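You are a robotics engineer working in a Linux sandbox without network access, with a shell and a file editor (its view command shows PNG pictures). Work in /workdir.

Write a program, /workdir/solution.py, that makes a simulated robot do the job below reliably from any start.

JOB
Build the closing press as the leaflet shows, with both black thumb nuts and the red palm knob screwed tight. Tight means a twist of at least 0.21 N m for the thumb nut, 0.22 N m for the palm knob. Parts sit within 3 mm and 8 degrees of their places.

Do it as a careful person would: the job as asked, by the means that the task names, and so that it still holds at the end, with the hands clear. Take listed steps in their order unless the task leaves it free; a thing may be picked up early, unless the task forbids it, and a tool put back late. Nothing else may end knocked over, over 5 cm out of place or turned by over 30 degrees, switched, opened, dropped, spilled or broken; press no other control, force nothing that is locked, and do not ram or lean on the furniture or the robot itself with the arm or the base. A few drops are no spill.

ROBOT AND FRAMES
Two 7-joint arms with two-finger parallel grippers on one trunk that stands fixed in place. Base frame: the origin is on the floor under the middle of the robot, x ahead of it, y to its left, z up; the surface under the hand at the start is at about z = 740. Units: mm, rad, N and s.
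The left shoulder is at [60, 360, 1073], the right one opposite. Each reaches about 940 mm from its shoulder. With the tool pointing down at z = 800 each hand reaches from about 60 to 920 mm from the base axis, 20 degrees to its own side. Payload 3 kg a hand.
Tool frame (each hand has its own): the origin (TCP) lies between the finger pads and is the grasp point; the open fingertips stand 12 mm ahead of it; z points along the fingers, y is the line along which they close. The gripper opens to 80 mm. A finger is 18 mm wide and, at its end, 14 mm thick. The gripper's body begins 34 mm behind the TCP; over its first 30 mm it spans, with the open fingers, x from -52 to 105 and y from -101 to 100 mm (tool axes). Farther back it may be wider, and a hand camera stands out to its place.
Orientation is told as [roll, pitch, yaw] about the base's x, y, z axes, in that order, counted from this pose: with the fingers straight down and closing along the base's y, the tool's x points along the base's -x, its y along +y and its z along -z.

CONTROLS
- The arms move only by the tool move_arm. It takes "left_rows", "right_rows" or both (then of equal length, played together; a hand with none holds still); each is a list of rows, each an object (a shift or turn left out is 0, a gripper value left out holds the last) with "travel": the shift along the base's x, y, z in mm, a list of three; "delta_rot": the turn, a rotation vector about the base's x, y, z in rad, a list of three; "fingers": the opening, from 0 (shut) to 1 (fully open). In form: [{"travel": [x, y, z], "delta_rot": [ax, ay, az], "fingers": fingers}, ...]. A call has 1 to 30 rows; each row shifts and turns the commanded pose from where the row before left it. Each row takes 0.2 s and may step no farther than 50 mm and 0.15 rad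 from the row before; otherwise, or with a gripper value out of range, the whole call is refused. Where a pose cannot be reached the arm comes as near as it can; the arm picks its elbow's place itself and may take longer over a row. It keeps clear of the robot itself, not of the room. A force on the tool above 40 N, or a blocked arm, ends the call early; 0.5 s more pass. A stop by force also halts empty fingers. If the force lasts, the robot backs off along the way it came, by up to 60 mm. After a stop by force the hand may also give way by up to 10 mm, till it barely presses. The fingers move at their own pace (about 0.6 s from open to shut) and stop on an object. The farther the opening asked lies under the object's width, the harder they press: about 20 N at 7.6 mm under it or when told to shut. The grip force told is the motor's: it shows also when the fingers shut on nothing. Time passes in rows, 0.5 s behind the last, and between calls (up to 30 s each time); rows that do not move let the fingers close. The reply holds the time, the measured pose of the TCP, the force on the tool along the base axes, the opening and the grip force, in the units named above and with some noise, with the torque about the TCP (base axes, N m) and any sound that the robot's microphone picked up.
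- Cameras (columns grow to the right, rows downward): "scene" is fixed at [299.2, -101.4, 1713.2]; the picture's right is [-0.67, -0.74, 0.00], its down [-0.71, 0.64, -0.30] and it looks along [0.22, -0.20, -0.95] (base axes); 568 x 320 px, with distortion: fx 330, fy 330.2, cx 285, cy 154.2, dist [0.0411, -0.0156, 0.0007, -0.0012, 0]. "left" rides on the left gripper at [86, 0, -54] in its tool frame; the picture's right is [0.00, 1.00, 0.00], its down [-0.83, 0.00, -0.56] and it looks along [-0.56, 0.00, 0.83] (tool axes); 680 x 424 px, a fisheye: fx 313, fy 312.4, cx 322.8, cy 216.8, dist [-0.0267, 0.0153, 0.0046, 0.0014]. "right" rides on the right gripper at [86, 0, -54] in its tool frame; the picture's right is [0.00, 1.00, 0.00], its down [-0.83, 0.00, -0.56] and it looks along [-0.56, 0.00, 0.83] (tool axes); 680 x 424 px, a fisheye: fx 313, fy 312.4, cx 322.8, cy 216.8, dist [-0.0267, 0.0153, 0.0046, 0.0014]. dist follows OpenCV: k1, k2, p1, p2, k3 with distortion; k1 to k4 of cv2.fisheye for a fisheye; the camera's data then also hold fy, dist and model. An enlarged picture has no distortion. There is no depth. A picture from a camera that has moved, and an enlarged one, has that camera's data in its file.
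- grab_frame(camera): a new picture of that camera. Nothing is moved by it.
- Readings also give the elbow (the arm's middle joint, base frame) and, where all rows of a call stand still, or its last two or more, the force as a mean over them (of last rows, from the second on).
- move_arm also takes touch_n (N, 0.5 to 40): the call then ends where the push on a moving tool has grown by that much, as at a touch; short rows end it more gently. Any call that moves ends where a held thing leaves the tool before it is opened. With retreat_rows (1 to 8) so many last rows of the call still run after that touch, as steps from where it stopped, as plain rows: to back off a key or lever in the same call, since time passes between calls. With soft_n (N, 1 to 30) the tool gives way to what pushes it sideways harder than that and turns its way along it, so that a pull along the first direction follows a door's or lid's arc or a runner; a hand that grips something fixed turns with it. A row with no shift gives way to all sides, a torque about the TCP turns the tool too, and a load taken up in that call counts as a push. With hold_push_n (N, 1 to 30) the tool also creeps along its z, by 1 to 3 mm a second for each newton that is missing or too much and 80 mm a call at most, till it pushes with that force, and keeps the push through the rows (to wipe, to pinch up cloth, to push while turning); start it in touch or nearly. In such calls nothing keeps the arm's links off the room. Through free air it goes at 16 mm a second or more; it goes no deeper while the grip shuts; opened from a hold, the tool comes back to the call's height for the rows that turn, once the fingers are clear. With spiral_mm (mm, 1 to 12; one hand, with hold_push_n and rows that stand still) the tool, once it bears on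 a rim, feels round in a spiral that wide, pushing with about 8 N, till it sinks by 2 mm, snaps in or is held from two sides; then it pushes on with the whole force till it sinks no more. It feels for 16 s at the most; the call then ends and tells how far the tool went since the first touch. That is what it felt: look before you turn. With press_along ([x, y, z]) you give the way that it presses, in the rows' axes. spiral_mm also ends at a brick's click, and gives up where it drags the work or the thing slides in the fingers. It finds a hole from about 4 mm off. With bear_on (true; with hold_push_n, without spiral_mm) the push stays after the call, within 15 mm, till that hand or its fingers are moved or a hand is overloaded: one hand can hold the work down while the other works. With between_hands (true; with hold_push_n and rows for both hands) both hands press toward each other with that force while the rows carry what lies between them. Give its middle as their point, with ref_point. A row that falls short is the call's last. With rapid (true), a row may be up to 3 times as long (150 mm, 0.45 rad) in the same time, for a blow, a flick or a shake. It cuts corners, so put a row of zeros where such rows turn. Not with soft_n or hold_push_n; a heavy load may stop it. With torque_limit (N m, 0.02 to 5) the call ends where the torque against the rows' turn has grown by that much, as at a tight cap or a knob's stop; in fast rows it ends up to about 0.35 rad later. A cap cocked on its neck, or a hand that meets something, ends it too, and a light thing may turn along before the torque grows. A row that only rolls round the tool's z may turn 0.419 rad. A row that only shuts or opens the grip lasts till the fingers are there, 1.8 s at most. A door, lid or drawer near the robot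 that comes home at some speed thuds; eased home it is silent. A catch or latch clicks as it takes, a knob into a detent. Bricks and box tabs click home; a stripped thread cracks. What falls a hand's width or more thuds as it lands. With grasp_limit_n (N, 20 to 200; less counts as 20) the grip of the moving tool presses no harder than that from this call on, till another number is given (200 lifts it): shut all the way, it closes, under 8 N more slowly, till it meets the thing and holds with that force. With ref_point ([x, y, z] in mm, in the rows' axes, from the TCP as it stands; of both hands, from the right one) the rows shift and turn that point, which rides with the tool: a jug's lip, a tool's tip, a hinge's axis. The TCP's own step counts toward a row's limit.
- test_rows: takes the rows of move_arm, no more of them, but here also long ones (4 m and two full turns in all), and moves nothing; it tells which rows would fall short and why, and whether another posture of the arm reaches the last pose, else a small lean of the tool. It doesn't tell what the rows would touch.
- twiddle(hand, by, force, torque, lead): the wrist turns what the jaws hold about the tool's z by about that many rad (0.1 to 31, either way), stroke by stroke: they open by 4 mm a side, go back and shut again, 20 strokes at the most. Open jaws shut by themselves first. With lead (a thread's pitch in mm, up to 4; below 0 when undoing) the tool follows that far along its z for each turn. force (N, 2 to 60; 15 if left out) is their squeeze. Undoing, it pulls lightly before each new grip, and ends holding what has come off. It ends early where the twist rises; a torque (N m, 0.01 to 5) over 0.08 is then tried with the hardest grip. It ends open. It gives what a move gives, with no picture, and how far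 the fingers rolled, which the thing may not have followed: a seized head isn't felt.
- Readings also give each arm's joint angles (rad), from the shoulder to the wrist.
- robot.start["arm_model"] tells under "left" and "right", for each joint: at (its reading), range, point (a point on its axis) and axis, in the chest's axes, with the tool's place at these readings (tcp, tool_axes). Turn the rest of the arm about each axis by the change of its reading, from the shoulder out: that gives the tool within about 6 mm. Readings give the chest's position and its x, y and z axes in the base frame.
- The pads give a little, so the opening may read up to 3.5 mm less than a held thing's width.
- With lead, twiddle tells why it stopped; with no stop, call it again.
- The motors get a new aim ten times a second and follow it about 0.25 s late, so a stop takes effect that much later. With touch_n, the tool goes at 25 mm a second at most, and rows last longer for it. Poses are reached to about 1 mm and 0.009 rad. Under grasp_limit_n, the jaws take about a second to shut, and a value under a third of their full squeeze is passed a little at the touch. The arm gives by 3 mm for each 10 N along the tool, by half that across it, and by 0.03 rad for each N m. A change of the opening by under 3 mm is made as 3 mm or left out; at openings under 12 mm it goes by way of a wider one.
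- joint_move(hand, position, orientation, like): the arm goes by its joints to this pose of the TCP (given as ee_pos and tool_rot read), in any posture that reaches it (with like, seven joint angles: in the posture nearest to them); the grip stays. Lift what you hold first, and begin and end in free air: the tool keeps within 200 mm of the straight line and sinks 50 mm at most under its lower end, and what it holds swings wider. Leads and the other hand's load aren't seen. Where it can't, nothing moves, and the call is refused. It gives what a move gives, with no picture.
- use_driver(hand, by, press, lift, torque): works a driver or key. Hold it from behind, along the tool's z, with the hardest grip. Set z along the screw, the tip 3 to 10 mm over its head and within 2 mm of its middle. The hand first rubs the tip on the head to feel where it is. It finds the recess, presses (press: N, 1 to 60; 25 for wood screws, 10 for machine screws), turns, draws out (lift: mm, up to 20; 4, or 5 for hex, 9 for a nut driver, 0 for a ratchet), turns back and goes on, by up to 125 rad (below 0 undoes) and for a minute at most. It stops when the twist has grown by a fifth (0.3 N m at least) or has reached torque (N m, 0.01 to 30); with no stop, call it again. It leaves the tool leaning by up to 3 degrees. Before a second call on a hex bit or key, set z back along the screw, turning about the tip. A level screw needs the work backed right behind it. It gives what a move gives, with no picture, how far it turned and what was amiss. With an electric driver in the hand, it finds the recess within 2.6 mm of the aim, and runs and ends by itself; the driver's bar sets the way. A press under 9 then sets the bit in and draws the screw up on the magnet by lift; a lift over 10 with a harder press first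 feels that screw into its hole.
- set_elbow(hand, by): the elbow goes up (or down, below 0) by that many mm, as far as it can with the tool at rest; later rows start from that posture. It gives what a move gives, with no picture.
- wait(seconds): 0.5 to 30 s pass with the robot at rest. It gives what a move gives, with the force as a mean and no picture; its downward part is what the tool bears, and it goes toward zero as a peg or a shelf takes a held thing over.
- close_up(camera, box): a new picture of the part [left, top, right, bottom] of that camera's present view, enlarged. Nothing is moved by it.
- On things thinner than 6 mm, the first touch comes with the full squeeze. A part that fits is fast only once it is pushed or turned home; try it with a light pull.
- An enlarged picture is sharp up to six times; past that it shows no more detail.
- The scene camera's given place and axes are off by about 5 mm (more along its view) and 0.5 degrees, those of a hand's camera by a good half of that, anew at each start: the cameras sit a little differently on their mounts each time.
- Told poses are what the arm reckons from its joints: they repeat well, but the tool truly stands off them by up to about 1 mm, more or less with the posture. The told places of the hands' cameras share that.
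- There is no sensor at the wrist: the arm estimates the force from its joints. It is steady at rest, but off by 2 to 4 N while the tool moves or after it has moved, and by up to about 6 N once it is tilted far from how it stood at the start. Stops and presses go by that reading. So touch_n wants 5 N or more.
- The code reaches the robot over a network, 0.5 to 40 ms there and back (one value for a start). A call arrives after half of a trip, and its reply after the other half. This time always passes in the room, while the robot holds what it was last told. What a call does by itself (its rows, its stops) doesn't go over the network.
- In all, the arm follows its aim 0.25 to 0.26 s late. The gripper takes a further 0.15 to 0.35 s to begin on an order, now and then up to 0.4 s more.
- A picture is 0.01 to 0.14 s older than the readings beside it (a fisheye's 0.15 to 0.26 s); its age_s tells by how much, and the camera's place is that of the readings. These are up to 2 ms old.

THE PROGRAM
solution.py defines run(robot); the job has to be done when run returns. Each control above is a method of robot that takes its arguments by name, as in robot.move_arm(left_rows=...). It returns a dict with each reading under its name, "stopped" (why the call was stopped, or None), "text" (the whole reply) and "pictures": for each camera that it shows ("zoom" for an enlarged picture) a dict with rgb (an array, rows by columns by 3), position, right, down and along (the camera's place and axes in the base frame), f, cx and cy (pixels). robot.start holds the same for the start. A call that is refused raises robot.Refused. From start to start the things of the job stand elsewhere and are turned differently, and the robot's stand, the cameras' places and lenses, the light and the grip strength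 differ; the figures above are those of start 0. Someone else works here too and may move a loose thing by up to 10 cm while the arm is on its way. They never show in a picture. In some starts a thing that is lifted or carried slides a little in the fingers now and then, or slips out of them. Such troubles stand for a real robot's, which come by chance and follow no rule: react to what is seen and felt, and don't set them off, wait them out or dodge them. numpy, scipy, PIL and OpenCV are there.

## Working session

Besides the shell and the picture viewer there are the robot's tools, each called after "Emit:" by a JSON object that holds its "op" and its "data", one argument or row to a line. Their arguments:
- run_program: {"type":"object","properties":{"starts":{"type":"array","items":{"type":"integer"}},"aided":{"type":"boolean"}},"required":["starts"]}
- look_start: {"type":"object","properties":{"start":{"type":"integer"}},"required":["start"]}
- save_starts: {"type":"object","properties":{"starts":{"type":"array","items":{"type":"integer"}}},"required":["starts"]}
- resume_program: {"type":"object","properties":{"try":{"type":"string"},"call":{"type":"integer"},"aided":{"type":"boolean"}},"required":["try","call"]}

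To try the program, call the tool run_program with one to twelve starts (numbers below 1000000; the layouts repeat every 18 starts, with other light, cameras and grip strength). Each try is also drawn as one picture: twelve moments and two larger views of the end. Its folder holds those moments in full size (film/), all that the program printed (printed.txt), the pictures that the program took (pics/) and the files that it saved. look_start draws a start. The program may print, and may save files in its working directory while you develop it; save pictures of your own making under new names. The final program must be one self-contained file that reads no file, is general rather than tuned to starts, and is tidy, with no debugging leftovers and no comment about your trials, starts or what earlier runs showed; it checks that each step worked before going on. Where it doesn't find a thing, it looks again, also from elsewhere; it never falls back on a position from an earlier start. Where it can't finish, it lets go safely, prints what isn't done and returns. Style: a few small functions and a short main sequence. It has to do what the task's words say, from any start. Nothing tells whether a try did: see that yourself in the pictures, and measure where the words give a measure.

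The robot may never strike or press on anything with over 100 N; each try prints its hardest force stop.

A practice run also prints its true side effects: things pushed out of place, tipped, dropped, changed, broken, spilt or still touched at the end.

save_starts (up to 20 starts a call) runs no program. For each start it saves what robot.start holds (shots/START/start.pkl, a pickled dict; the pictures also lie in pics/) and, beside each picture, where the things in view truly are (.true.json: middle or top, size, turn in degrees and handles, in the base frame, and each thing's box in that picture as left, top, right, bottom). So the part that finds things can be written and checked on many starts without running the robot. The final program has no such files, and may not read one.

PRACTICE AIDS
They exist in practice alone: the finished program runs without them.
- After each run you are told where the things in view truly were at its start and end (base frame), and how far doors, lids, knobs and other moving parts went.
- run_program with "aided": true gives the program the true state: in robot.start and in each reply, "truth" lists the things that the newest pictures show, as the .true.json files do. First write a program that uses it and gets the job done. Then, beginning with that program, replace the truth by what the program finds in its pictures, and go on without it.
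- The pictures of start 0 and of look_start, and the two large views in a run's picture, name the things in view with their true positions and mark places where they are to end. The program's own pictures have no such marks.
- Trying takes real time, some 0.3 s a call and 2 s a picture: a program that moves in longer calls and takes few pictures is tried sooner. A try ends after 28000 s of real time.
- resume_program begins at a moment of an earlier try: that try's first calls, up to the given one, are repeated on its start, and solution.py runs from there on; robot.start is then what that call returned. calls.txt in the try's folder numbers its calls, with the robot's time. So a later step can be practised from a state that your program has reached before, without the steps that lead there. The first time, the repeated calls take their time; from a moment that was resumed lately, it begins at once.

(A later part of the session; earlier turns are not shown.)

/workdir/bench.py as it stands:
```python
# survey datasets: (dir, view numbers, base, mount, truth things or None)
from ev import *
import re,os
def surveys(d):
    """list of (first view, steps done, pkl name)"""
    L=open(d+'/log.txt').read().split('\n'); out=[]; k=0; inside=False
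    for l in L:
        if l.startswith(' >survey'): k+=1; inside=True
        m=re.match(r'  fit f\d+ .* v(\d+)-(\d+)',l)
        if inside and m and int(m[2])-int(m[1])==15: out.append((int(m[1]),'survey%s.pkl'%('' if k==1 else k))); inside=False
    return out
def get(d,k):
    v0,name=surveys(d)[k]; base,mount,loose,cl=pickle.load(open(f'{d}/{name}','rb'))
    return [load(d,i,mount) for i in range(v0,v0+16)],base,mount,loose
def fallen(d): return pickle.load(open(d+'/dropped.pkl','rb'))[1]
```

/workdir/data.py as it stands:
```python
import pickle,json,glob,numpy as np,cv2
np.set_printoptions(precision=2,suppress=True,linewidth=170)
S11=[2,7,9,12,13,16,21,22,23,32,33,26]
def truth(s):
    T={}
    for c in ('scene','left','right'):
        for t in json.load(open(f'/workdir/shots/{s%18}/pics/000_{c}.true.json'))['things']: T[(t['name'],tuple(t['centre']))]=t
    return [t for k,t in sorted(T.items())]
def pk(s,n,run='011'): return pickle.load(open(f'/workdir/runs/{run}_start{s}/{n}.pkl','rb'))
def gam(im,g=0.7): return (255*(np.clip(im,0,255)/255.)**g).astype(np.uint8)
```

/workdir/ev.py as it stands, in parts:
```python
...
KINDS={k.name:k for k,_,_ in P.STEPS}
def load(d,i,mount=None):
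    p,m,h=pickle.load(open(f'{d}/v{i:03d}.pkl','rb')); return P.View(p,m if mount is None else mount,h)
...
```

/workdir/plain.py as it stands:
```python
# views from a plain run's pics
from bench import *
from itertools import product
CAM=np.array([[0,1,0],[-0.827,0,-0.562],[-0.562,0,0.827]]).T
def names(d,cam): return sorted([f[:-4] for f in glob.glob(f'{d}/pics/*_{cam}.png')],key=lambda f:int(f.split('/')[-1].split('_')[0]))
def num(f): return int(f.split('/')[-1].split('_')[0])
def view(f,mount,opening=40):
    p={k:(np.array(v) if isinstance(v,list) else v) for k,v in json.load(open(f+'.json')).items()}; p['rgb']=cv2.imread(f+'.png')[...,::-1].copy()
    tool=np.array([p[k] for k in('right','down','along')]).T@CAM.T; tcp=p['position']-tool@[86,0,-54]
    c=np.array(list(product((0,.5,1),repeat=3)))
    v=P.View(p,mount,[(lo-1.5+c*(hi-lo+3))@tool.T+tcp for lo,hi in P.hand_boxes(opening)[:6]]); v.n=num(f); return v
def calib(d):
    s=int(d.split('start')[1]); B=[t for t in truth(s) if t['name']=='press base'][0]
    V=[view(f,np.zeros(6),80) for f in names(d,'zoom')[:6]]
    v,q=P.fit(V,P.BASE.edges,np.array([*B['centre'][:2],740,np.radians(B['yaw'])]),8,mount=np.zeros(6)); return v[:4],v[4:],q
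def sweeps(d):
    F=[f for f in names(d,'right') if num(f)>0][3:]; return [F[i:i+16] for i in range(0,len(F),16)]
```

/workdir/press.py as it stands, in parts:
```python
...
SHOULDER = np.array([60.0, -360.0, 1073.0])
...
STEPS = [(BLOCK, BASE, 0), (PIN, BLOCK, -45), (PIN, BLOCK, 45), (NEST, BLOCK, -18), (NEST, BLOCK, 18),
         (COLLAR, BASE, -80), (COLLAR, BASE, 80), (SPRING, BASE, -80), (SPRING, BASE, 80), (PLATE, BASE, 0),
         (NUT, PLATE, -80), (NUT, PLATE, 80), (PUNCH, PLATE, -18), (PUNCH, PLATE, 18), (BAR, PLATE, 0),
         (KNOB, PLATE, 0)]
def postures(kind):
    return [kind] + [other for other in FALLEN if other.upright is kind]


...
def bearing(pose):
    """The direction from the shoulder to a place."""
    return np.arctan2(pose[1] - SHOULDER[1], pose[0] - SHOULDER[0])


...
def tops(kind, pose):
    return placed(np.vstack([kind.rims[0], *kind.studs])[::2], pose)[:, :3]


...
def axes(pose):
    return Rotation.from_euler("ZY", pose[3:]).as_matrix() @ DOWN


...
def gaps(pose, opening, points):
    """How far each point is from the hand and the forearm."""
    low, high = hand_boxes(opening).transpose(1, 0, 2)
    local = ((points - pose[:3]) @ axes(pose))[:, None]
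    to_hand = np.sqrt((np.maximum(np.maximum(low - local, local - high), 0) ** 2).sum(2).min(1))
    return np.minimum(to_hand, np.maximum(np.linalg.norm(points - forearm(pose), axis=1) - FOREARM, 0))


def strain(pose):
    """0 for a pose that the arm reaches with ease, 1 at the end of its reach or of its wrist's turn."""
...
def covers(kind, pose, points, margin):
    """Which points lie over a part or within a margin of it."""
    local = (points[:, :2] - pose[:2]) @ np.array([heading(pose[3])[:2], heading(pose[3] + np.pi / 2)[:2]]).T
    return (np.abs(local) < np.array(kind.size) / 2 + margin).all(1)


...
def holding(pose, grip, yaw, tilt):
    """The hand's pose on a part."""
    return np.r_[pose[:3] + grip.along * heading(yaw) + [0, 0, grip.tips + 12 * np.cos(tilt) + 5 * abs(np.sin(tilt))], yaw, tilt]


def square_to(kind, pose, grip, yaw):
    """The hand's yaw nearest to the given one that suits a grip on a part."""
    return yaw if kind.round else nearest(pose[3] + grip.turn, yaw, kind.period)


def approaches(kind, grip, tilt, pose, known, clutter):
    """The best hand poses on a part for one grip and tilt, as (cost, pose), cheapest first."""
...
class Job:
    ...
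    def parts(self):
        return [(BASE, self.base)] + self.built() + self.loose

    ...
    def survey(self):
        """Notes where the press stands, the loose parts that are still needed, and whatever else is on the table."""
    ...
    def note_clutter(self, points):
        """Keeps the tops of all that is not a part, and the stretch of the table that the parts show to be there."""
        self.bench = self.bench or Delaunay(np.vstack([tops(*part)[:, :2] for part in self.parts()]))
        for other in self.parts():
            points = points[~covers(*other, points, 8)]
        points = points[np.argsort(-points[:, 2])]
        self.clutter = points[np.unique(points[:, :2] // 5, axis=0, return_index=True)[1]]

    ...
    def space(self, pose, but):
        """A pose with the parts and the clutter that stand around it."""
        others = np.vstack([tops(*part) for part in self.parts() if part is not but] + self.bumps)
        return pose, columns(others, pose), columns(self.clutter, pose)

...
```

View /workdir/runs/024_start190/film.png

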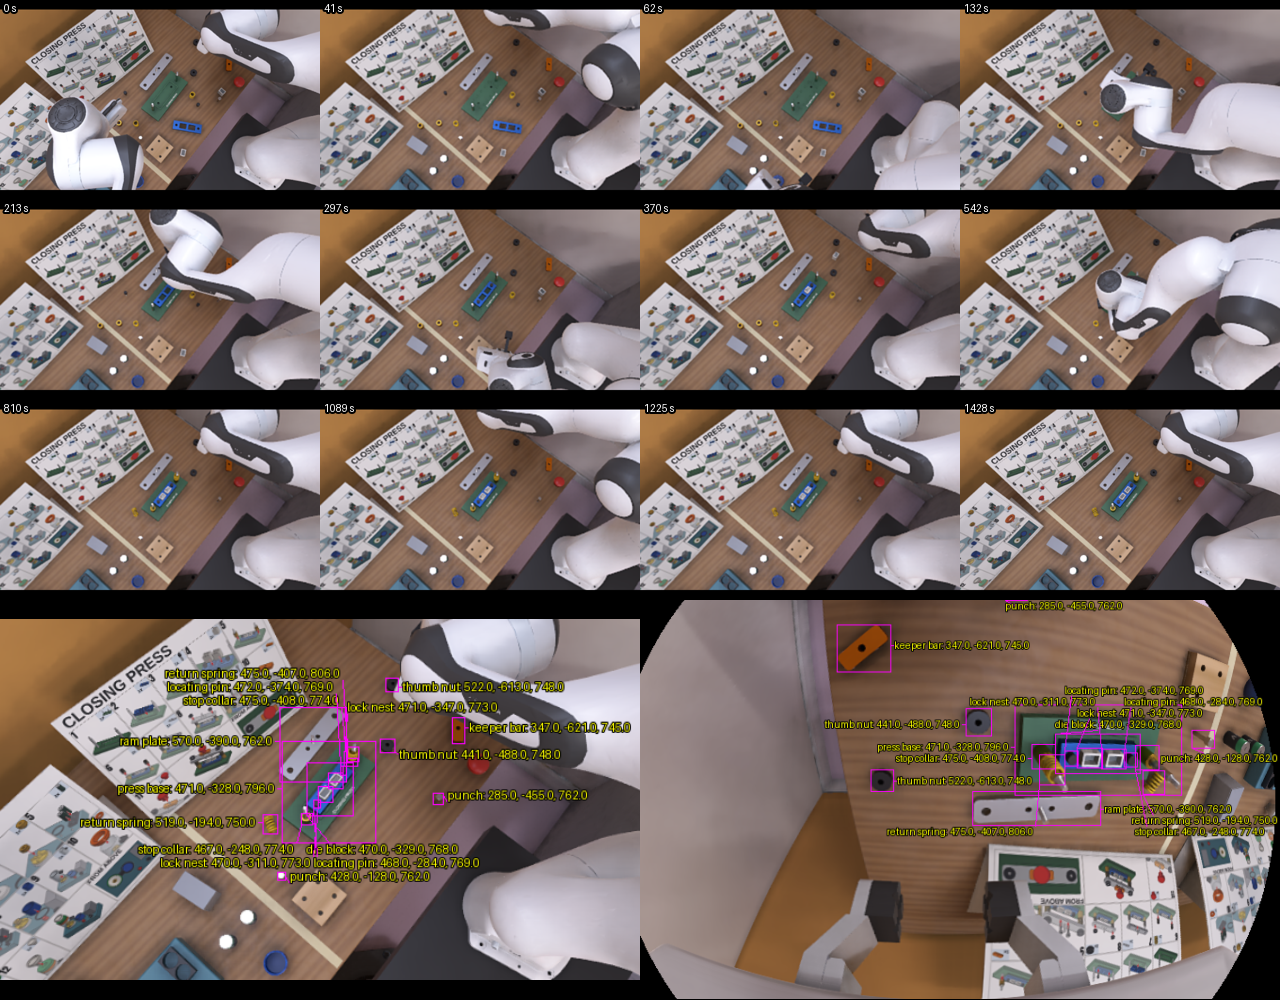

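```bash
cd /workdir && cat > t5.py <<'E'
from plain import *
np.set_printoptions(precision=2,suppress=True,linewidth=200)
d='runs/024_start190'; base,mount,q=calib(d); print(base,q)
S=sweeps(d); print(len(S))
views=[view(f,mount,40) for f in S[-2]]
Z=[f for f in names(d,'zoom') if num(S[-2][-1])<num(f)<num(S[-1][0])]; print([num(f) for f in Z])
zv=[view(f,mount,40) for f in Z]
class A:
    def reaches(s,*p): return True
    def unwind(s): pass
j=P.Job.__new__(P.Job); j.arm=A(); j.base=base; j.done=P.STEPS[:8]; j.bumps=[]; j.attempt=2; j.surveys=3; j.clutter=np.zeros((0,3)); j.mount=mount
T=truth(190); j.bench=P.Delaunay(np.array([t['centre'][:2] for t in T if t['name'] in KINDS]+[[265,-573]]))
j.sweep=lambda:views
def vf(poses,part=None):
    return [min(zv,key=lambda v:np.linalg.norm(v.position-(poses[0][:3]+P.axes(poses[0])@[86,0,-54])))]
j.views_from=vf; j.survey()
print([(k.name,p[[0,1,3]]) for k,p in j.loose],[k.name for k in j.missing])
pickle.dump((base,[(k.name,p) for k,p in j.loose],j.clutter,j.bench),open('t5.pkl','wb'))
part=[p for p in j.loose if p[0].upright is P.SPRING][0]
for flip in (0,np.pi):
  pose=part[1]+[0,0,0,flip]; here=j.space(pose,part)
  for g in part[0].grips:
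    row=[]
    for t in (-.55,-.3,-.15,0,.15,.3,.45,.6):
        h=P.holding(pose,g,P.square_to(part[0],pose,g,P.bearing(pose)+.785),t); a=P.approaches(part[0],g,t,*here)
        kn=here[1][here[1][:,2]>740+g.tips-1]
        row.append('%4.0f s%.1f %4s'%(P.gaps(h,g.opening,kn).min(),P.strain(h),'%.1f'%a[0][0] if a else '-'))
    print('%.1f %5.1f %4.1f'%(h[3],g.along,g.turn),'|'.join(row))
E
python t5.py
```

```text
[ 470.27 -327.84  739.99   -1.52] 0.7307766991471847
11
[774, 776, 778, 780, 782, 784, 786]
[('ram plate', array([ 569.23, -389.66,    1.62])), ('keeper bar', array([ 347.56, -621.83,    2.17])), ('punch', array([ 428.42, -128.25,    0.27])), ('punch', array([ 285.21, -455.66,    0.18])), ('thumb nut', array([ 440.54, -487.65,    0.01])), ('palm knob', array([ 265.57, -572.78,    0.  ])), ('thumb nut', array([ 521.64, -612.33,    0.  ])), ('fallen return spring', array([ 519.08, -194.11,    2.66]))] []
2.7 -14.0  0.0    0 s0.0    -|   0 s0.0    -|   0 s0.0    -|   0 s0.0    -|   0 s0.2    -|   0 s0.9    -|   0 s1.4    -|   0 s1.8    -
-0.5  14.0  3.1    0 s1.7    -|   0 s0.9    -|   0 s0.2    -|   0 s0.0    -|   0 s0.0    -|   0 s0.0    -|   0 s0.0    -|   0 s0.0    -
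4.2   0.0  1.6    3 s1.3    -|   4 s1.4    -|   5 s1.5    -|   6 s1.6    -|   1 s1.7    -|   0 s1.9    -|   0 s2.0    -|   0 s2.1    -
1.1   0.0 -1.6    0 s2.0    -|   0 s1.1    -|   0 s0.3    -|   0 s0.0    -|   0 s0.0    -|   1 s0.0    -|   2 s0.0    -|   3 s0.0    -
-0.5 -14.0  0.0    0 s1.6    -|   0 s0.9    -|   0 s0.3    -|   0 s0.0    -|   0 s0.0    -|   0 s0.0    -|   0 s0.0    -|   0 s0.0    -
2.7  14.0  3.1    0 s0.0    -|   0 s0.0    -|   0 s0.0    -|   0 s0.0    -|   0 s0.3    -|   0 s0.9    -|   0 s1.4    -|   0 s1.7    -
1.1   0.0  1.6    0 s2.0    -|   0 s1.1    -|   0 s0.3    -|   0 s0.0    -|   0 s0.0    -|   1 s0.0    -|   2 s0.0    -|   3 s0.0    -
4.2   0.0 -1.6    3 s1.3    -|   4 s1.4    -|   5 s1.5    -|   6 s1.6    -|   1 s1.7    -|   0 s1.9    -|   0 s2.0    -|   0 s2.1    -
```

```bash
cd /workdir && cat > fstat.py <<'E'
# offline: share of random falls from which no grip at all is found
from ev import *
import time,os,copy
CL={}
for d in sorted(glob.glob('runs/01[2-4]*/survey.pkl')+glob.glob('runs/01[56]*/survey.pkl')): CL[int(d.split('start')[1].split('/')[0])%18]=pickle.load(open(d,'rb'))
class G(P.Grip):
    slack=0
    @property
    def opening(s): return s.width+9+s.slack
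def mk(w,t,a,turn,slack=0): g=G(w,t,a,turn); g.slack=slack; return g
def ok(k,grips,here,lim=11):
    for tilt in (0,.15,-.15,.3,-.3,.45,.6):
        for g in grips:
            a=P.approaches(k,g,tilt,*here)
            if a and a[0][0]+4*abs(tilt)<lim: return True
    return False
N=0; bad={}
for s in map(int,sys.argv[1:]):
    rng=np.random.default_rng(s); s%=18
    j=P.Job.__new__(P.Job); j.done=[]; j.attempt=0; T=truth(s)
    ps=lambda t:np.array([*t['centre'][:2],740,np.radians(t['yaw'])])
    j.base=ps([t for t in T if t['name']=='press base'][0]); j.loose=[(KINDS[t['name']],ps(t)) for t in T if t['name'] in KINDS]
    j.clutter=CL[s][3]; j.loose+=[(P.KNOB,p) for n,p in CL[s][2] if n=='palm knob']; j.bench=None; j.bumps=[]; j.note_clutter(j.clutter.copy())
    for i,(k,g,al) in enumerate(P.STEPS):
        c=[p for p in j.loose if p[0] is k]; part=c[rng.integers(len(c))]; j.loose=[o for o in j.loose if o is not part]
        if not k.flat:
          for rep in range(3):
            fk=[f for f in P.postures(k)[1:] if not f.round]; fk=fk[rng.integers(len(fk))]
            pts=np.vstack([P.tops(*o) for o in j.parts()]+[j.clutter])
            for _ in range(100):
                pose=part[1]+np.r_[rng.normal(0,33,2),0,rng.uniform(0,6.3)]
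                if not P.covers(fk,pose,pts,1).any() and not any(P.covers(*o,pose[None],0)[0] for o in j.parts()): break
            N+=1; here=j.space(pose,None); g0=fk.grips[0]
            a=P.approaches(fk,g0,P.SLANT,*here)
            if (a and a[0][0]<9) or ok(fk,fk.grips,here): continue
            keep=j.loose; j.loose=[o for o in keep if not P.covers(fk,pose,P.tops(*o),45).any()]; free=j.space(pose,None); j.loose=keep
            A=[mk(g0.width,g0.tips,a,t) for t in (0,np.pi) for a in (0,-8,8,-14,14)]
            B=[mk(g0.width,g0.tips,a,t+sk,32*abs(sk)) for t in (0,np.pi) for a in (0,-8,8) for sk in (.3,-.3,.6,-.6)]
            C=[mk(fk.size[0],g0.tips,a,t+sk,20*abs(sk)) for t in (np.pi/2,-np.pi/2) for a in (0,-5,5) for sk in (0,.3,-.3)]
            r=(ok(fk,fk.grips,free),ok(fk,A,here),ok(fk,B,here),ok(fk,C,here),ok(fk,A+B+C,free))
            print(s,fk.name,pose[[0,1,3]].round(1),'r%.0f'%np.linalg.norm(pose[:2]-P.SHOULDER[:2]),'dbase%.0f'%np.linalg.norm(pose[:2]-j.base[:2]),''.join('nABCF'[i] if x else '-' for i,x in enumerate(r)),flush=True)
        j.done.append((k,g,al))
print('N',N)
E
(timeout 250 python fstat.py 0 1 2 3 4 5 6 7 8 > fa.txt & timeout 250 python fstat.py 9 10 11 12 13 14 15 16 17 > fb.txt; wait); cat fa.txt fb.txt | grep -v "^N" | awk '{print $NF}' | sort | uniq -c; grep -h "^N" fa.txt fb.txt; cat fa.txt fb.txt | grep -E -- "-$" | head -30
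```

```text
      3 -----
      1 ----F
      7 ---CF
      4 --B-F
      6 --BCF
      1 -A--F
      9 -AB-F
     10 -ABCF
      1 n---F
      1 n--CF
      8 n-B-F
      5 n-BCF
      2 nA--F
      7 nAB-F
     14 nABCF
N 351
N 351
2 fallen palm knob [ 157.2 -463.4    1.7] r142 dbase308 -----
5 fallen punch [ 526.9 -370.1    7.1] r467 dbase92 -----
9 fallen stop collar [565.6 -89.2   3.4] r574 dbase338 -----
```

```bash
cd /workdir; cmp solution.py press_024.py && cmp press.py press_024.py && echo same; wc -l press.py; ls runs | tail -12
```

```text
same
1018 press.py
023_start175
023_start182
024_start190
024_start191
024_start192
024_start193
024_start194
024_start195
024_start196
024_start197
024_start198
024_start199
```

```bash
cd /workdir; sed -n 1,420p press.py
```

```text
"""Builds the closing press with the right arm, finding every part with that hand's camera.

A part's pose is (x, y, z of its underside, yaw). A hand pose is (x, y, z, yaw, tilt), the tilt
being about the line along which the fingers close, so that a part held that way stays upright.
"""
from contextlib import suppress
from dataclasses import dataclass, replace
from itertools import product

import cv2
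import numpy as np
from scipy import ndimage
from scipy.linalg import eigvalsh
from scipy.optimize import least_squares
from scipy.spatial import Delaunay, cKDTree
from scipy.spatial.transform import Rotation

TABLE = 740.0
TRAVEL = 935.0      # height of the hand between places
SHOULDER = np.array([60.0, -360.0, 1073.0])
FOREARM = 72.0
DOWN = np.diag([-1.0, 1.0, -1.0])
PITCH = 1.25        # of the studs' thread
SNUG = 0.3          # N m to which a nut or the knob is run down
NIPS = (0.45, 0.45, 0.38, 0.3)  # N m to which it is then tightened: the first that the fingers can pass on
SLIDE = 13.0        # how far a part may have slid down in the fingers
SLANT = -0.55       # tilt at which a fallen part is taken, to be tilted upright
TRIES = 8


class Failed(Exception):
    """A step did not work."""


# ---------------------------------------------------------------- the parts

def ring(radius, z, x=0.0, squash=1.0):
    """A level circle, or an ellipse that is shorter along x, as rows of (x, y, z, normal x, normal y)."""
    a = np.linspace(0, 2 * np.pi, int(6.3 * radius), endpoint=False)
    normal = np.arctan2(squash * np.sin(a), np.cos(a))
    return np.c_[x + squash * radius * np.cos(a), radius * np.sin(a), z + 0 * a, np.cos(normal), np.sin(normal)]


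def oblong(length, width, z, x=0.0, corner=1.0):
    """A level rectangle without its corners, in the same form."""
    a, b = (np.linspace(corner - s / 2, s / 2 - corner, int(s - 2 * corner)) for s in (length, width))
    return np.vstack([np.c_[x + a, s * width / 2 + 0 * a, z + 0 * a, 0 * a, s + 0 * a] for s in (-1, 1)]
                     + [np.c_[x + s * length / 2 + 0 * b, b, z + 0 * b, s + 0 * b, 0 * b] for s in (-1, 1)])


@dataclass
class Grip:
    width: float        # of the part between the pads
    tips: float         # height of the fingertips over the part's underside
    along: float = 0.0  # from the part's middle toward the hand's heading
    turn: float = 0.0   # of the hand against the part's length

    @property
    def opening(self):
        return self.width + 9


@dataclass(eq=False)
class Kind:
    name: str
    size: tuple                 # length and width
    rims: list                  # the edges of its top face, the outer one first
    colour: tuple               # log brightness, red/green and green/blue, against the table's
    grips: tuple = ()           # the best one first
    heights: tuple = (0, 0, 0)  # its underside over the table where it meets its place, is let go, and ends
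    studs: tuple = ()           # what stands out over the top face
    lean: float = 0.0           # of a fallen part: the turn that stands it on its +x end

    def __post_init__(self):
        self.round, self.edges = self.size[0] == self.size[1], np.vstack(self.rims)
        self.flat, self.top = self.size[0] > 50, self.edges[0, 2]
        self.entry, self.let_go, self.seat = self.heights
        self.upright, self.turned, self.period = self, self, np.pi


def fallen(upright, size, rims, colour, along, lean=np.pi / 2, tips=3.5):
    """A kind of part as it looks lying on its side, with the place near its upper end where it is held."""
    grips = [Grip(size[1], tips, along), Grip(size[1], tips, -along, np.pi)]
    if upright is not KNOB:  # its dome would shoot out of a grip on its ends
        grips += [Grip(size[0], tips, turn=turn) for turn in (np.pi / 2, -np.pi / 2)]
    kind = Kind("fallen " + upright.name, size, rims, colour, grips, studs=(oblong(size[0], 4, size[1]),), lean=lean)
    kind.upright, kind.turned, kind.period = upright, upright, 2 * np.pi
    return kind


def upturned(lying, rim, boss, lean):
    """A round kind of part as it looks upside down, with its boss on top; one turn lays it on its side."""
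    upright = lying.upright
    kind = Kind("upturned " + upright.name, upright.size, [rim, boss], upright.colour, [Grip(upright.size[0], 3, -2)],
                studs=(boss,), lean=lean)
    kind.upright, kind.turned = upright, lying
    return kind


def headed(length, head, widths, z):
    """The outline of a lying bolt: its head at -x, its shank at +x."""
    shank = oblong(length - head, widths[1], z, head / 2)
    return [oblong(head, widths[0], z, (head - length) / 2), shank[shank[:, 3] >= 0]]


BASE = Kind("base", (210, 90), [oblong(210, 90, 20), ring(4.8, 20, -45), ring(4.8, 20, 45)], (-0.1, -0.73, 0),
            studs=(ring(6, 112, -80), ring(6, 112, 80)))
BLOCK = Kind("die block", (116, 36), [oblong(116, 36, 16), ring(4.8, 16, -45), ring(4.8, 16, 45),
                                      oblong(27.5, 20.5, 16, -18), oblong(27.5, 20.5, 16, 18)], (0.03, -1.03, -1.05),
             [Grip(36, 5, along) for along in (0, -32, 32)], (23, 20, 20))
PIN = Kind("locating pin", (14, 14), [ring(7, 38)], (-0.3, -0.18, -0.27), [Grip(14, 20)], (36, 18, 10))
NEST = Kind("lock nest", (26, 19), [oblong(26, 19, 27), oblong(20, 13, 27)], (0.6, -0.25, -0.26),
            [Grip(19, 13), Grip(26, 13, turn=np.pi / 2)], (36, 26, 20))
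COLLAR = Kind("stop collar", (21.6, 21.6), [ring(10.8, 28), ring(6.7, 28)], (0.18, 0.03, 0.7),
              [Grip(21.6, 12)], (112, 58, 20))
SPRING = Kind("return spring", (21.6, 21.6), [ring(10.8, 34), ring(7.3, 34)], (0.05, 0.03, 0.95),
              [Grip(21.6, 19)], (112, 51, 48))
PLATE = Kind("ram plate", (196, 40), [oblong(196, 40, 12, corner=7), ring(7, 12, -80), ring(7, 12, 80),
                                      ring(4.8, 12, -18), ring(4.8, 12, 18)], (0.5, -0.29, -0.33),
             [Grip(40, 2)] + [Grip(8, 22, turn=turn) for turn in (1.57, 0.8, -0.8, 0)], (112, 84, 84), (ring(4, 44),))
NUT = Kind("thumb nut", (29.4, 29.4), [ring(14.7, 16), ring(4.3, 16)], (-0.43, -0.22, -0.3),
           [Grip(29.4, 3)], (112, 103, 96))
PUNCH = Kind("punch", (14, 14), [ring(7, 44)], (0.5, -0.22, -0.26), [Grip(14, 27)], (96, 71, 62))
BAR = Kind("keeper bar", (62, 24), [oblong(62, 24, 10, corner=5), ring(4.8, 10)], (-0.08, 0.45, 1.1),
           [Grip(24, 2), Grip(62, 2, turn=np.pi / 2), Grip(24, 2, -15), Grip(24, 2, 15)], (128, 106, 106))
KNOB = Kind("palm knob", (44, 44), [ring(22, 30)], (-0.34, 1.22, -0.12), [Grip(44, 14)], (128, 123, 116), (ring(17, 37),))
LYING_NUT = fallen(NUT, (16, 29.4), headed(16, 11, (29.4, 20), 14.7), NUT.colour, -7, 1.35, 7)
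LYING_KNOB = fallen(KNOB, (36, 44), headed(36, 16, (44, 25), 22), KNOB.colour, -11, 1.36, 9)
UPTURNED = {NUT: upturned(LYING_NUT, ring(14.7, 11), ring(10, 16), 1.35),
            KNOB: upturned(LYING_KNOB, ring(22, 16), ring(12.5, 36), 1.48)}
FALLEN = [fallen(PIN, (38, 14), headed(38, 12, (14, 8), 7), (-0.55, -0.15, -0.22), -14, 1.45),
          fallen(PUNCH, (44, 14), headed(44, 10, (14, 8), 7), (0.1, -0.15, -0.17), -18, 1.48),
          fallen(COLLAR, (28, 21.6), [oblong(28, 21.6, 11, corner=2)], (-0.3, 0.17, 0.85), -15),
          fallen(SPRING, (35, 21.6), [oblong(34, 21, 11, corner=2)], (-0.3, 0.05, 1.0), -14),
          fallen(NEST, (27, 26), [oblong(27, 26, 19)], NEST.colour, -15),
          fallen(NEST, (27, 19), [oblong(27, 19, 26)], NEST.colour, -15),
          fallen(KNOB, (45, 44), [ring(22, 24, -6.5, 0.7), headed(45, 30, (44, 25), 15)[1]], KNOB.colour, -5, 1.13, 9),
          LYING_NUT, LYING_KNOB, *UPTURNED.values()]

# The leaflet's order: the part, the part that it is lined up with, and its place along the press.
STEPS = [(BLOCK, BASE, 0), (PIN, BLOCK, -45), (PIN, BLOCK, 45), (NEST, BLOCK, -18), (NEST, BLOCK, 18),
         (COLLAR, BASE, -80), (COLLAR, BASE, 80), (SPRING, BASE, -80), (SPRING, BASE, 80), (PLATE, BASE, 0),
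         (NUT, PLATE, -80), (NUT, PLATE, 80), (PUNCH, PLATE, -18), (PUNCH, PLATE, 18), (BAR, PLATE, 0),
         (KNOB, PLATE, 0)]


def postures(kind):
    return [kind] + [other for other in FALLEN if other.upright is kind]


def heading(yaw):
    return np.array([np.cos(yaw), np.sin(yaw), 0.0])


def bearing(pose):
    """The direction from the shoulder to a place."""
    return np.arctan2(pose[1] - SHOULDER[1], pose[0] - SHOULDER[0])


def nearest(angle, to, period):
    return to + (angle - to + period / 2) % period - period / 2


def placed(edges, pose):
    c, s = np.cos(pose[3]), np.sin(pose[3])
    turn = np.array([[c, s], [-s, c]])
    return np.c_[edges[:, :2] @ turn + pose[:2], edges[:, 2] + pose[2], edges[:, 3:] @ turn]


def slot(guide, kind, along):
    """The pose in which a part ends, from the pose of the part that it is lined up with."""
    return np.r_[guide[:2] + along * heading(guide[3])[:2], TABLE + kind.seat, guide[3]]


def letting_go(guide, kind, along):
    """The pose over that one in which the fingers leave the part."""
    return slot(guide, kind, along) + [0, 0, kind.let_go - kind.seat, 0]


def tops(kind, pose):
    return placed(np.vstack([kind.rims[0], *kind.studs])[::2], pose)[:, :3]


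def body(kind, pose, floor=TABLE):
    """Points whose hull is the part, as far as it stands above a given height."""
    top = placed(kind.rims[0][::2], pose)[:, :3]
    return np.vstack([top, top * [1, 1, 0] + [0, 0, max(pose[2], floor)]])


# ---------------------------------------------------------------- the hand

def axes(pose):
    return Rotation.from_euler("ZY", pose[3:]).as_matrix() @ DOWN


def hand_boxes(opening):
    """Fingers, body, motor, camera, its bracket and the wrist, as (low, high) corners in the tool frame."""
    gap = opening / 2
    fingers = [[(-w, gap, z0), (w, gap + thick, z1)] for w, thick, z0, z1 in
               ((9, 14, -4, 12), (10, 20, -12, -4), (11, 26, -34, -12))]
    fingers += [[(x0, -y1, z0), (x1, -y0, z1)] for (x0, y0, z0), (x1, y1, z1) in fingers]
    return np.array(fingers + [[(-21, -101, -95), (21, 101, -34)], [(-28, -90, -104), (28, 90, -70)],
                               [(-36, -85, -165), (36, 85, -104)], [(-52, -17, -80), (-21, 17, -44)],
                               [(75, -15, -82), (106, 15, -50)], [(52, -15, -95), (80, 15, -72)],
                               [(21, -15, -100), (52, 15, -80)], [(-46, -46, -260), (46, 46, -100)]])


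def forearm(pose):
    """The middle of the forearm's end, a ball of radius FOREARM that stands out beside the wrist."""
    tool = axes(pose)[:, 2]
    side = np.cross(tool, SHOULDER - pose[:3])
    side /= np.linalg.norm(side)
    return pose[:3] - 207 * tool + 88 * np.cross(side, tool) + 85 * side


def gaps(pose, opening, points):
    """How far each point is from the hand and the forearm."""
    low, high = hand_boxes(opening).transpose(1, 0, 2)
    local = ((points - pose[:3]) @ axes(pose))[:, None]
    to_hand = np.sqrt((np.maximum(np.maximum(low - local, local - high), 0) ** 2).sum(2).min(1))
    return np.minimum(to_hand, np.maximum(np.linalg.norm(points - forearm(pose), axis=1) - FOREARM, 0))


def strain(pose):
    """0 for a pose that the arm reaches with ease, 1 at the end of its reach or of its wrist's turn."""
    tool = axes(pose)[:, 2]
    wrist = pose[:3] - 207 * tool
    stretch = np.hypot(np.linalg.norm(np.cross(wrist - SHOULDER, tool)) - 88, (wrist - SHOULDER) @ tool)
    outward = tool @ heading(bearing(wrist))
    return max(0, (250 - stretch) / 28, (stretch - 670) / 42, (abs(pose[3] - bearing(wrist) - 0.785) - 2.45) / 0.4,
               (outward - (stretch - 350) / 900) / 0.15 if outward > 0.05 else 0)


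def apart(one, other):
    """The largest difference between two hand poses, a hundredth of a rad counting as 1 mm."""
    return np.abs((one - other) * [1, 1, 1, 100, 100]).max()


def raised(pose, z=TRAVEL):
    return np.r_[pose[:2], z, pose[3:]]


def looking_down(place, height, aside=0):
    """The easiest hand pose that puts the camera straight over a place, or so far to one side of it."""
    return min((np.r_[place[:3] + 66 * heading(yaw) + side * heading(yaw + np.pi / 2) + [0, 0, height], yaw, 0.3]
                for yaw in bearing(place) + [1.45, 0, 2.5] for side in (aside, -aside)), key=strain)


class Arm:
    """The right arm. It keeps track of the commanded pose, from which the rows count."""

    def __init__(self, robot):
        self.robot = robot
        self.aim = np.zeros(5)
        self.take(robot.start)

    def take(self, reply, trust=1.0):
        """Notes a reply and draws the commanded pose toward the measured one."""
        tool = Rotation.from_euler("xyz", reply["right_tool_rot"]).as_matrix()
        tcp = np.array(reply["right_ee_pos"], float)
        yaw = nearest(np.arctan2(-tool[0, 1], tool[1, 1]), bearing(tcp) - reply["right_joint angles"][6], 2 * np.pi)
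        self.pose = np.r_[tcp, yaw, np.arctan2(-tool[2, 0], tool[2, 2])]
        self.tool = tool @ DOWN
        self.opening, self.gripping = reply["right_opening"], reply["right_grip_force"] > 3
        self.stopped = reply.get("stopped") or ""
        if self.stopped or apart(self.pose, self.aim) > 2.5:
            trust = 1.0
        self.aim = self.aim + trust * (self.pose - self.aim)
        self.aim_tool = self.tool if trust == 1 else axes(self.aim)
        return reply

    def rows(self, poses, step, turn):
        rows, last, tool = [], self.aim, self.aim_tool
        for goal in poses:
            count = 1 + int(max(np.linalg.norm((goal - last)[:3]) / step, np.linalg.norm((goal - last)[3:]) / turn))
            for pose in np.linspace(last, goal, count + 1)[1:]:
                rows.append({"travel": (pose - last)[:3].tolist(),
                             "delta_rot": Rotation.from_matrix(axes(pose) @ tool.T).as_rotvec().tolist()})
                last, tool = pose, axes(pose)
        return rows

    def reaches(self, *poses):
        return "every row is in reach" in self.robot.test_rows(right_rows=self.rows(poses, 900, 1.2))["text"]

    def move(self, *poses, step=40, opening=None, **options):
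        """Goes through the poses and settles; False if something stopped it."""
        for path in (poses, poses[-1:]):
            rows = self.rows(path, step, 0.13) + [{}, {}]
            if opening is not None:
                rows[0]["fingers"] = min(opening / 80, 1)
            for first in range(0, len(rows), 30):
                reply = self.robot.move_arm(right_rows=rows[first:first + 30], **options)
                if reply["stopped"]:
                    break
            self.aim = np.array(path[-1], float)
            self.take(reply, 0 if options else 0.4)
            if options or self.stopped or apart(self.pose, path[-1]) < 2:
                break
        return not self.stopped

    def fingers(self, opening):
        self.take(self.robot.move_arm(right_rows=[{"fingers": min(opening / 80, 1)}], grasp_limit_n=60), 0)

    def feel_in(self):
        """Presses the held part down, feeling round for its hole; True if it sank or is held from the sides."""
        self.take(self.robot.move_arm(right_rows=[{}] * 3, hold_push_n=8, spiral_mm=4, press_along=[0, 0, -1]))
        return "sank" in self.stopped

    def rise(self):
        return self.move(raised(self.aim, max(self.aim[2], TRAVEL)), step=25)

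    def unwind(self):
        """Goes back to the start's pose and posture, since steep tilts can leave a joint at its end."""
        start = self.robot.start
        self.rise()
        self.move(np.r_[start["right_ee_pos"], 0, 0])
        with suppress(self.robot.Refused):
            self.take(self.robot.joint_move(hand="right", position=list(start["right_ee_pos"]), orientation=[0, 0, 0],
                                            like=list(start["right_joint angles"])))


# ---------------------------------------------------------------- seeing

class View:
    """A picture as log brightness, two log colour ratios and a mask that leaves out the hand."""

    def __init__(self, picture, mount, hidden):
        self.picture = picture
        self.remount(mount)
        rgb = cv2.GaussianBlur(picture["rgb"].astype(np.float32), (0, 0), 0.7)
        red, green, blue = cv2.split(np.log(rgb + 0.15 * np.median(rgb) + 2))
        mask = np.ones(red.shape, np.float32)
        if "dist" in picture:
            rows, columns = np.indices(red.shape)
            mask[(np.hypot(columns - picture["cx"], rows - picture["cy"]) > 330) | (rows > 375)] = 0
        for points in hidden:
            cv2.fillConvexPoly(mask, cv2.convexHull(self.project(points).clip(-9000, 9000).astype(np.int32)), 0)
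        self.image = cv2.merge([(red + green + blue) / 3, 1.5 * (red - green), 1.5 * (green - blue), mask])

    def remount(self, mount):
        """Corrects the told place of the camera by a shift and a turn in its own axes."""
        told = np.array([self.picture[key] for key in ("right", "down", "along")]).T
        self.position = self.picture["position"] + told @ mount[:3]
        self.axes = told @ Rotation.from_rotvec(mount[3:]).as_matrix()

    def project(self, points):
        return pixels(self.picture, (points - self.position) @ self.axes)

    def sample(self, points):
        return cv2.remap(self.image, np.float32(self.project(points))[None], None, cv2.INTER_LINEAR)[0]

    def plan(self, corner, shape, cell, z):
        """The picture laid on a level grid, and how much each cell of it counts."""
        x, y = (corner[i] + cell * (8 * np.arange(-1, shape[i] // 8 + 2) + 3.5) for i in (0, 1))
        grid = np.stack(np.broadcast_arrays(x[:, None], y, z), -1)
        steep = (self.position[2] - z) / np.linalg.norm(grid - self.position, axis=2)
        maps = cv2.resize(np.dstack([self.project(grid), steep]).astype(np.float32), None, fx=8, fy=8)
        u, v, steep = cv2.split(maps[8:8 + shape[0], 8:8 + shape[1]])
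        image = cv2.remap(self.image, u, v, cv2.INTER_LINEAR)
        return image[..., :3], steep * cv2.erode(np.float32(image[..., 3] > 0.99), None)


def pixels(picture, rays):
    """Where rays in the camera's axes fall in a fisheye or an enlarged picture."""
    centre = np.array([picture["cx"], picture["cy"]])
    if "dist" not in picture:
        return centre + picture["f"] * rays[..., :2] / np.maximum(rays[..., 2:], 1)
    off = np.linalg.norm(rays[..., :2], axis=-1, keepdims=True) + 1e-9
    angle = np.arctan2(off, rays[..., 2:])
    bent = angle * np.polyval([*picture["dist"][3::-1], 1], angle ** 2)
    return centre + [picture["f"], picture["fy"]] * bent * rays[..., :2] / off


def focus(views, corner, shape, cell, z):
    """Mean edge vectors and colours of a level plane: only edges at that height agree between the views."""
    edge = colour = total = 0
    for view in views:
        image, weight = view.plan(corner, shape, cell, z)
        slope = np.dstack([cv2.Sobel(image, -1, 0, 1, scale=0.125), cv2.Sobel(image, -1, 1, 0, scale=0.125)])
        strength = np.einsum("ijk,ijk->ij", slope, slope)
        edge = edge + slope * (weight / np.sqrt(strength + 0.0012 * cell))[..., None]
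        colour, total = colour + image * weight[..., None], total + weight
    return edge / (total[..., None] + 0.04 * len(views)), colour / (total[..., None] + 1e-6)


def detect(views, kind, corner, extent, floor=TABLE):
    """The likely poses of a kind of part on a level, as (score, kind, pose), the best first."""
    cell = 2 if kind.size[0] > 100 else 1
    shape = [int(side / cell) for side in extent]
    edge, colour = focus(views, corner, shape, cell, floor + kind.top)
    field = ((edge[..., :3] + 1j * edge[..., 3:]) ** 2).sum(2)
    half = int(np.hypot(*kind.size) / 2 / cell) + 2
    best, yaws = np.full(shape, -1.0), np.zeros(shape)
    for yaw in [0] if kind.round else np.arange(0, kind.period, 1.8 / half):
        rim = placed(kind.edges, [0, 0, 0, yaw])
        pattern = np.zeros((2 * half + 1, 2 * half + 1), np.complex64)
        np.add.at(pattern, tuple(np.round(rim[:, :2].T / cell + half).astype(int)), (rim[:, 3:] @ [1, 1j]) ** 2 / len(rim))
        score = sum(cv2.filter2D(part(field).copy(), -1, part(pattern).copy(), borderType=cv2.BORDER_CONSTANT)
                    for part in (np.real, np.imag))
        yaws[score > best], best = yaw, np.maximum(best, score)
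    wood = np.median(colour[colour[..., 0] > 0][::7], axis=0)
    found = []
    while len(found) < 100 and best.max() > 0.12:
        at = np.unravel_index(best.argmax(), best.shape)
        pose = np.r_[corner + cell * np.array(at), floor, yaws[at]]
        rim = placed(kind.rims[0], pose)
        inside = np.round((rim[:, :2] - 1.8 * cell * rim[:, 3:] - corner) / cell).astype(int).clip(0, np.array(shape) - 1)
        seen = np.median(colour[tuple(inside.T)], axis=0) - wood
        miss = (seen - kind.colour) / (np.array([0.4, 0.2, 0.2]) + 0.2 * np.abs(kind.colour))
        found.append((best[at] * np.exp(-0.25 * miss @ miss) * (0.8 if kind.lean else 1), kind, pose))
        cv2.circle(best, (int(at[1]), int(at[0])), 12 // cell, -1, -1)
    return sorted(found, key=lambda item: -item[0])


def lying_spring(view, guess):
    """The pose of a spring that lies on its side, from its patch of colour since its coils hide its outline; or None."""
    corner, colour = guess[:2] - 50, np.array(SPRING.colour[1:])
    hue = view.plan(corner, (200, 200), 0.5, guess[2] + 14)[0][..., 1:]
    patch = np.uint8((hue - np.median(hue, axis=(0, 1))) @ colour > 0.5 * colour @ colour)
    patch = cv2.morphologyEx(patch, cv2.MORPH_CLOSE, np.ones((7, 7)))
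```

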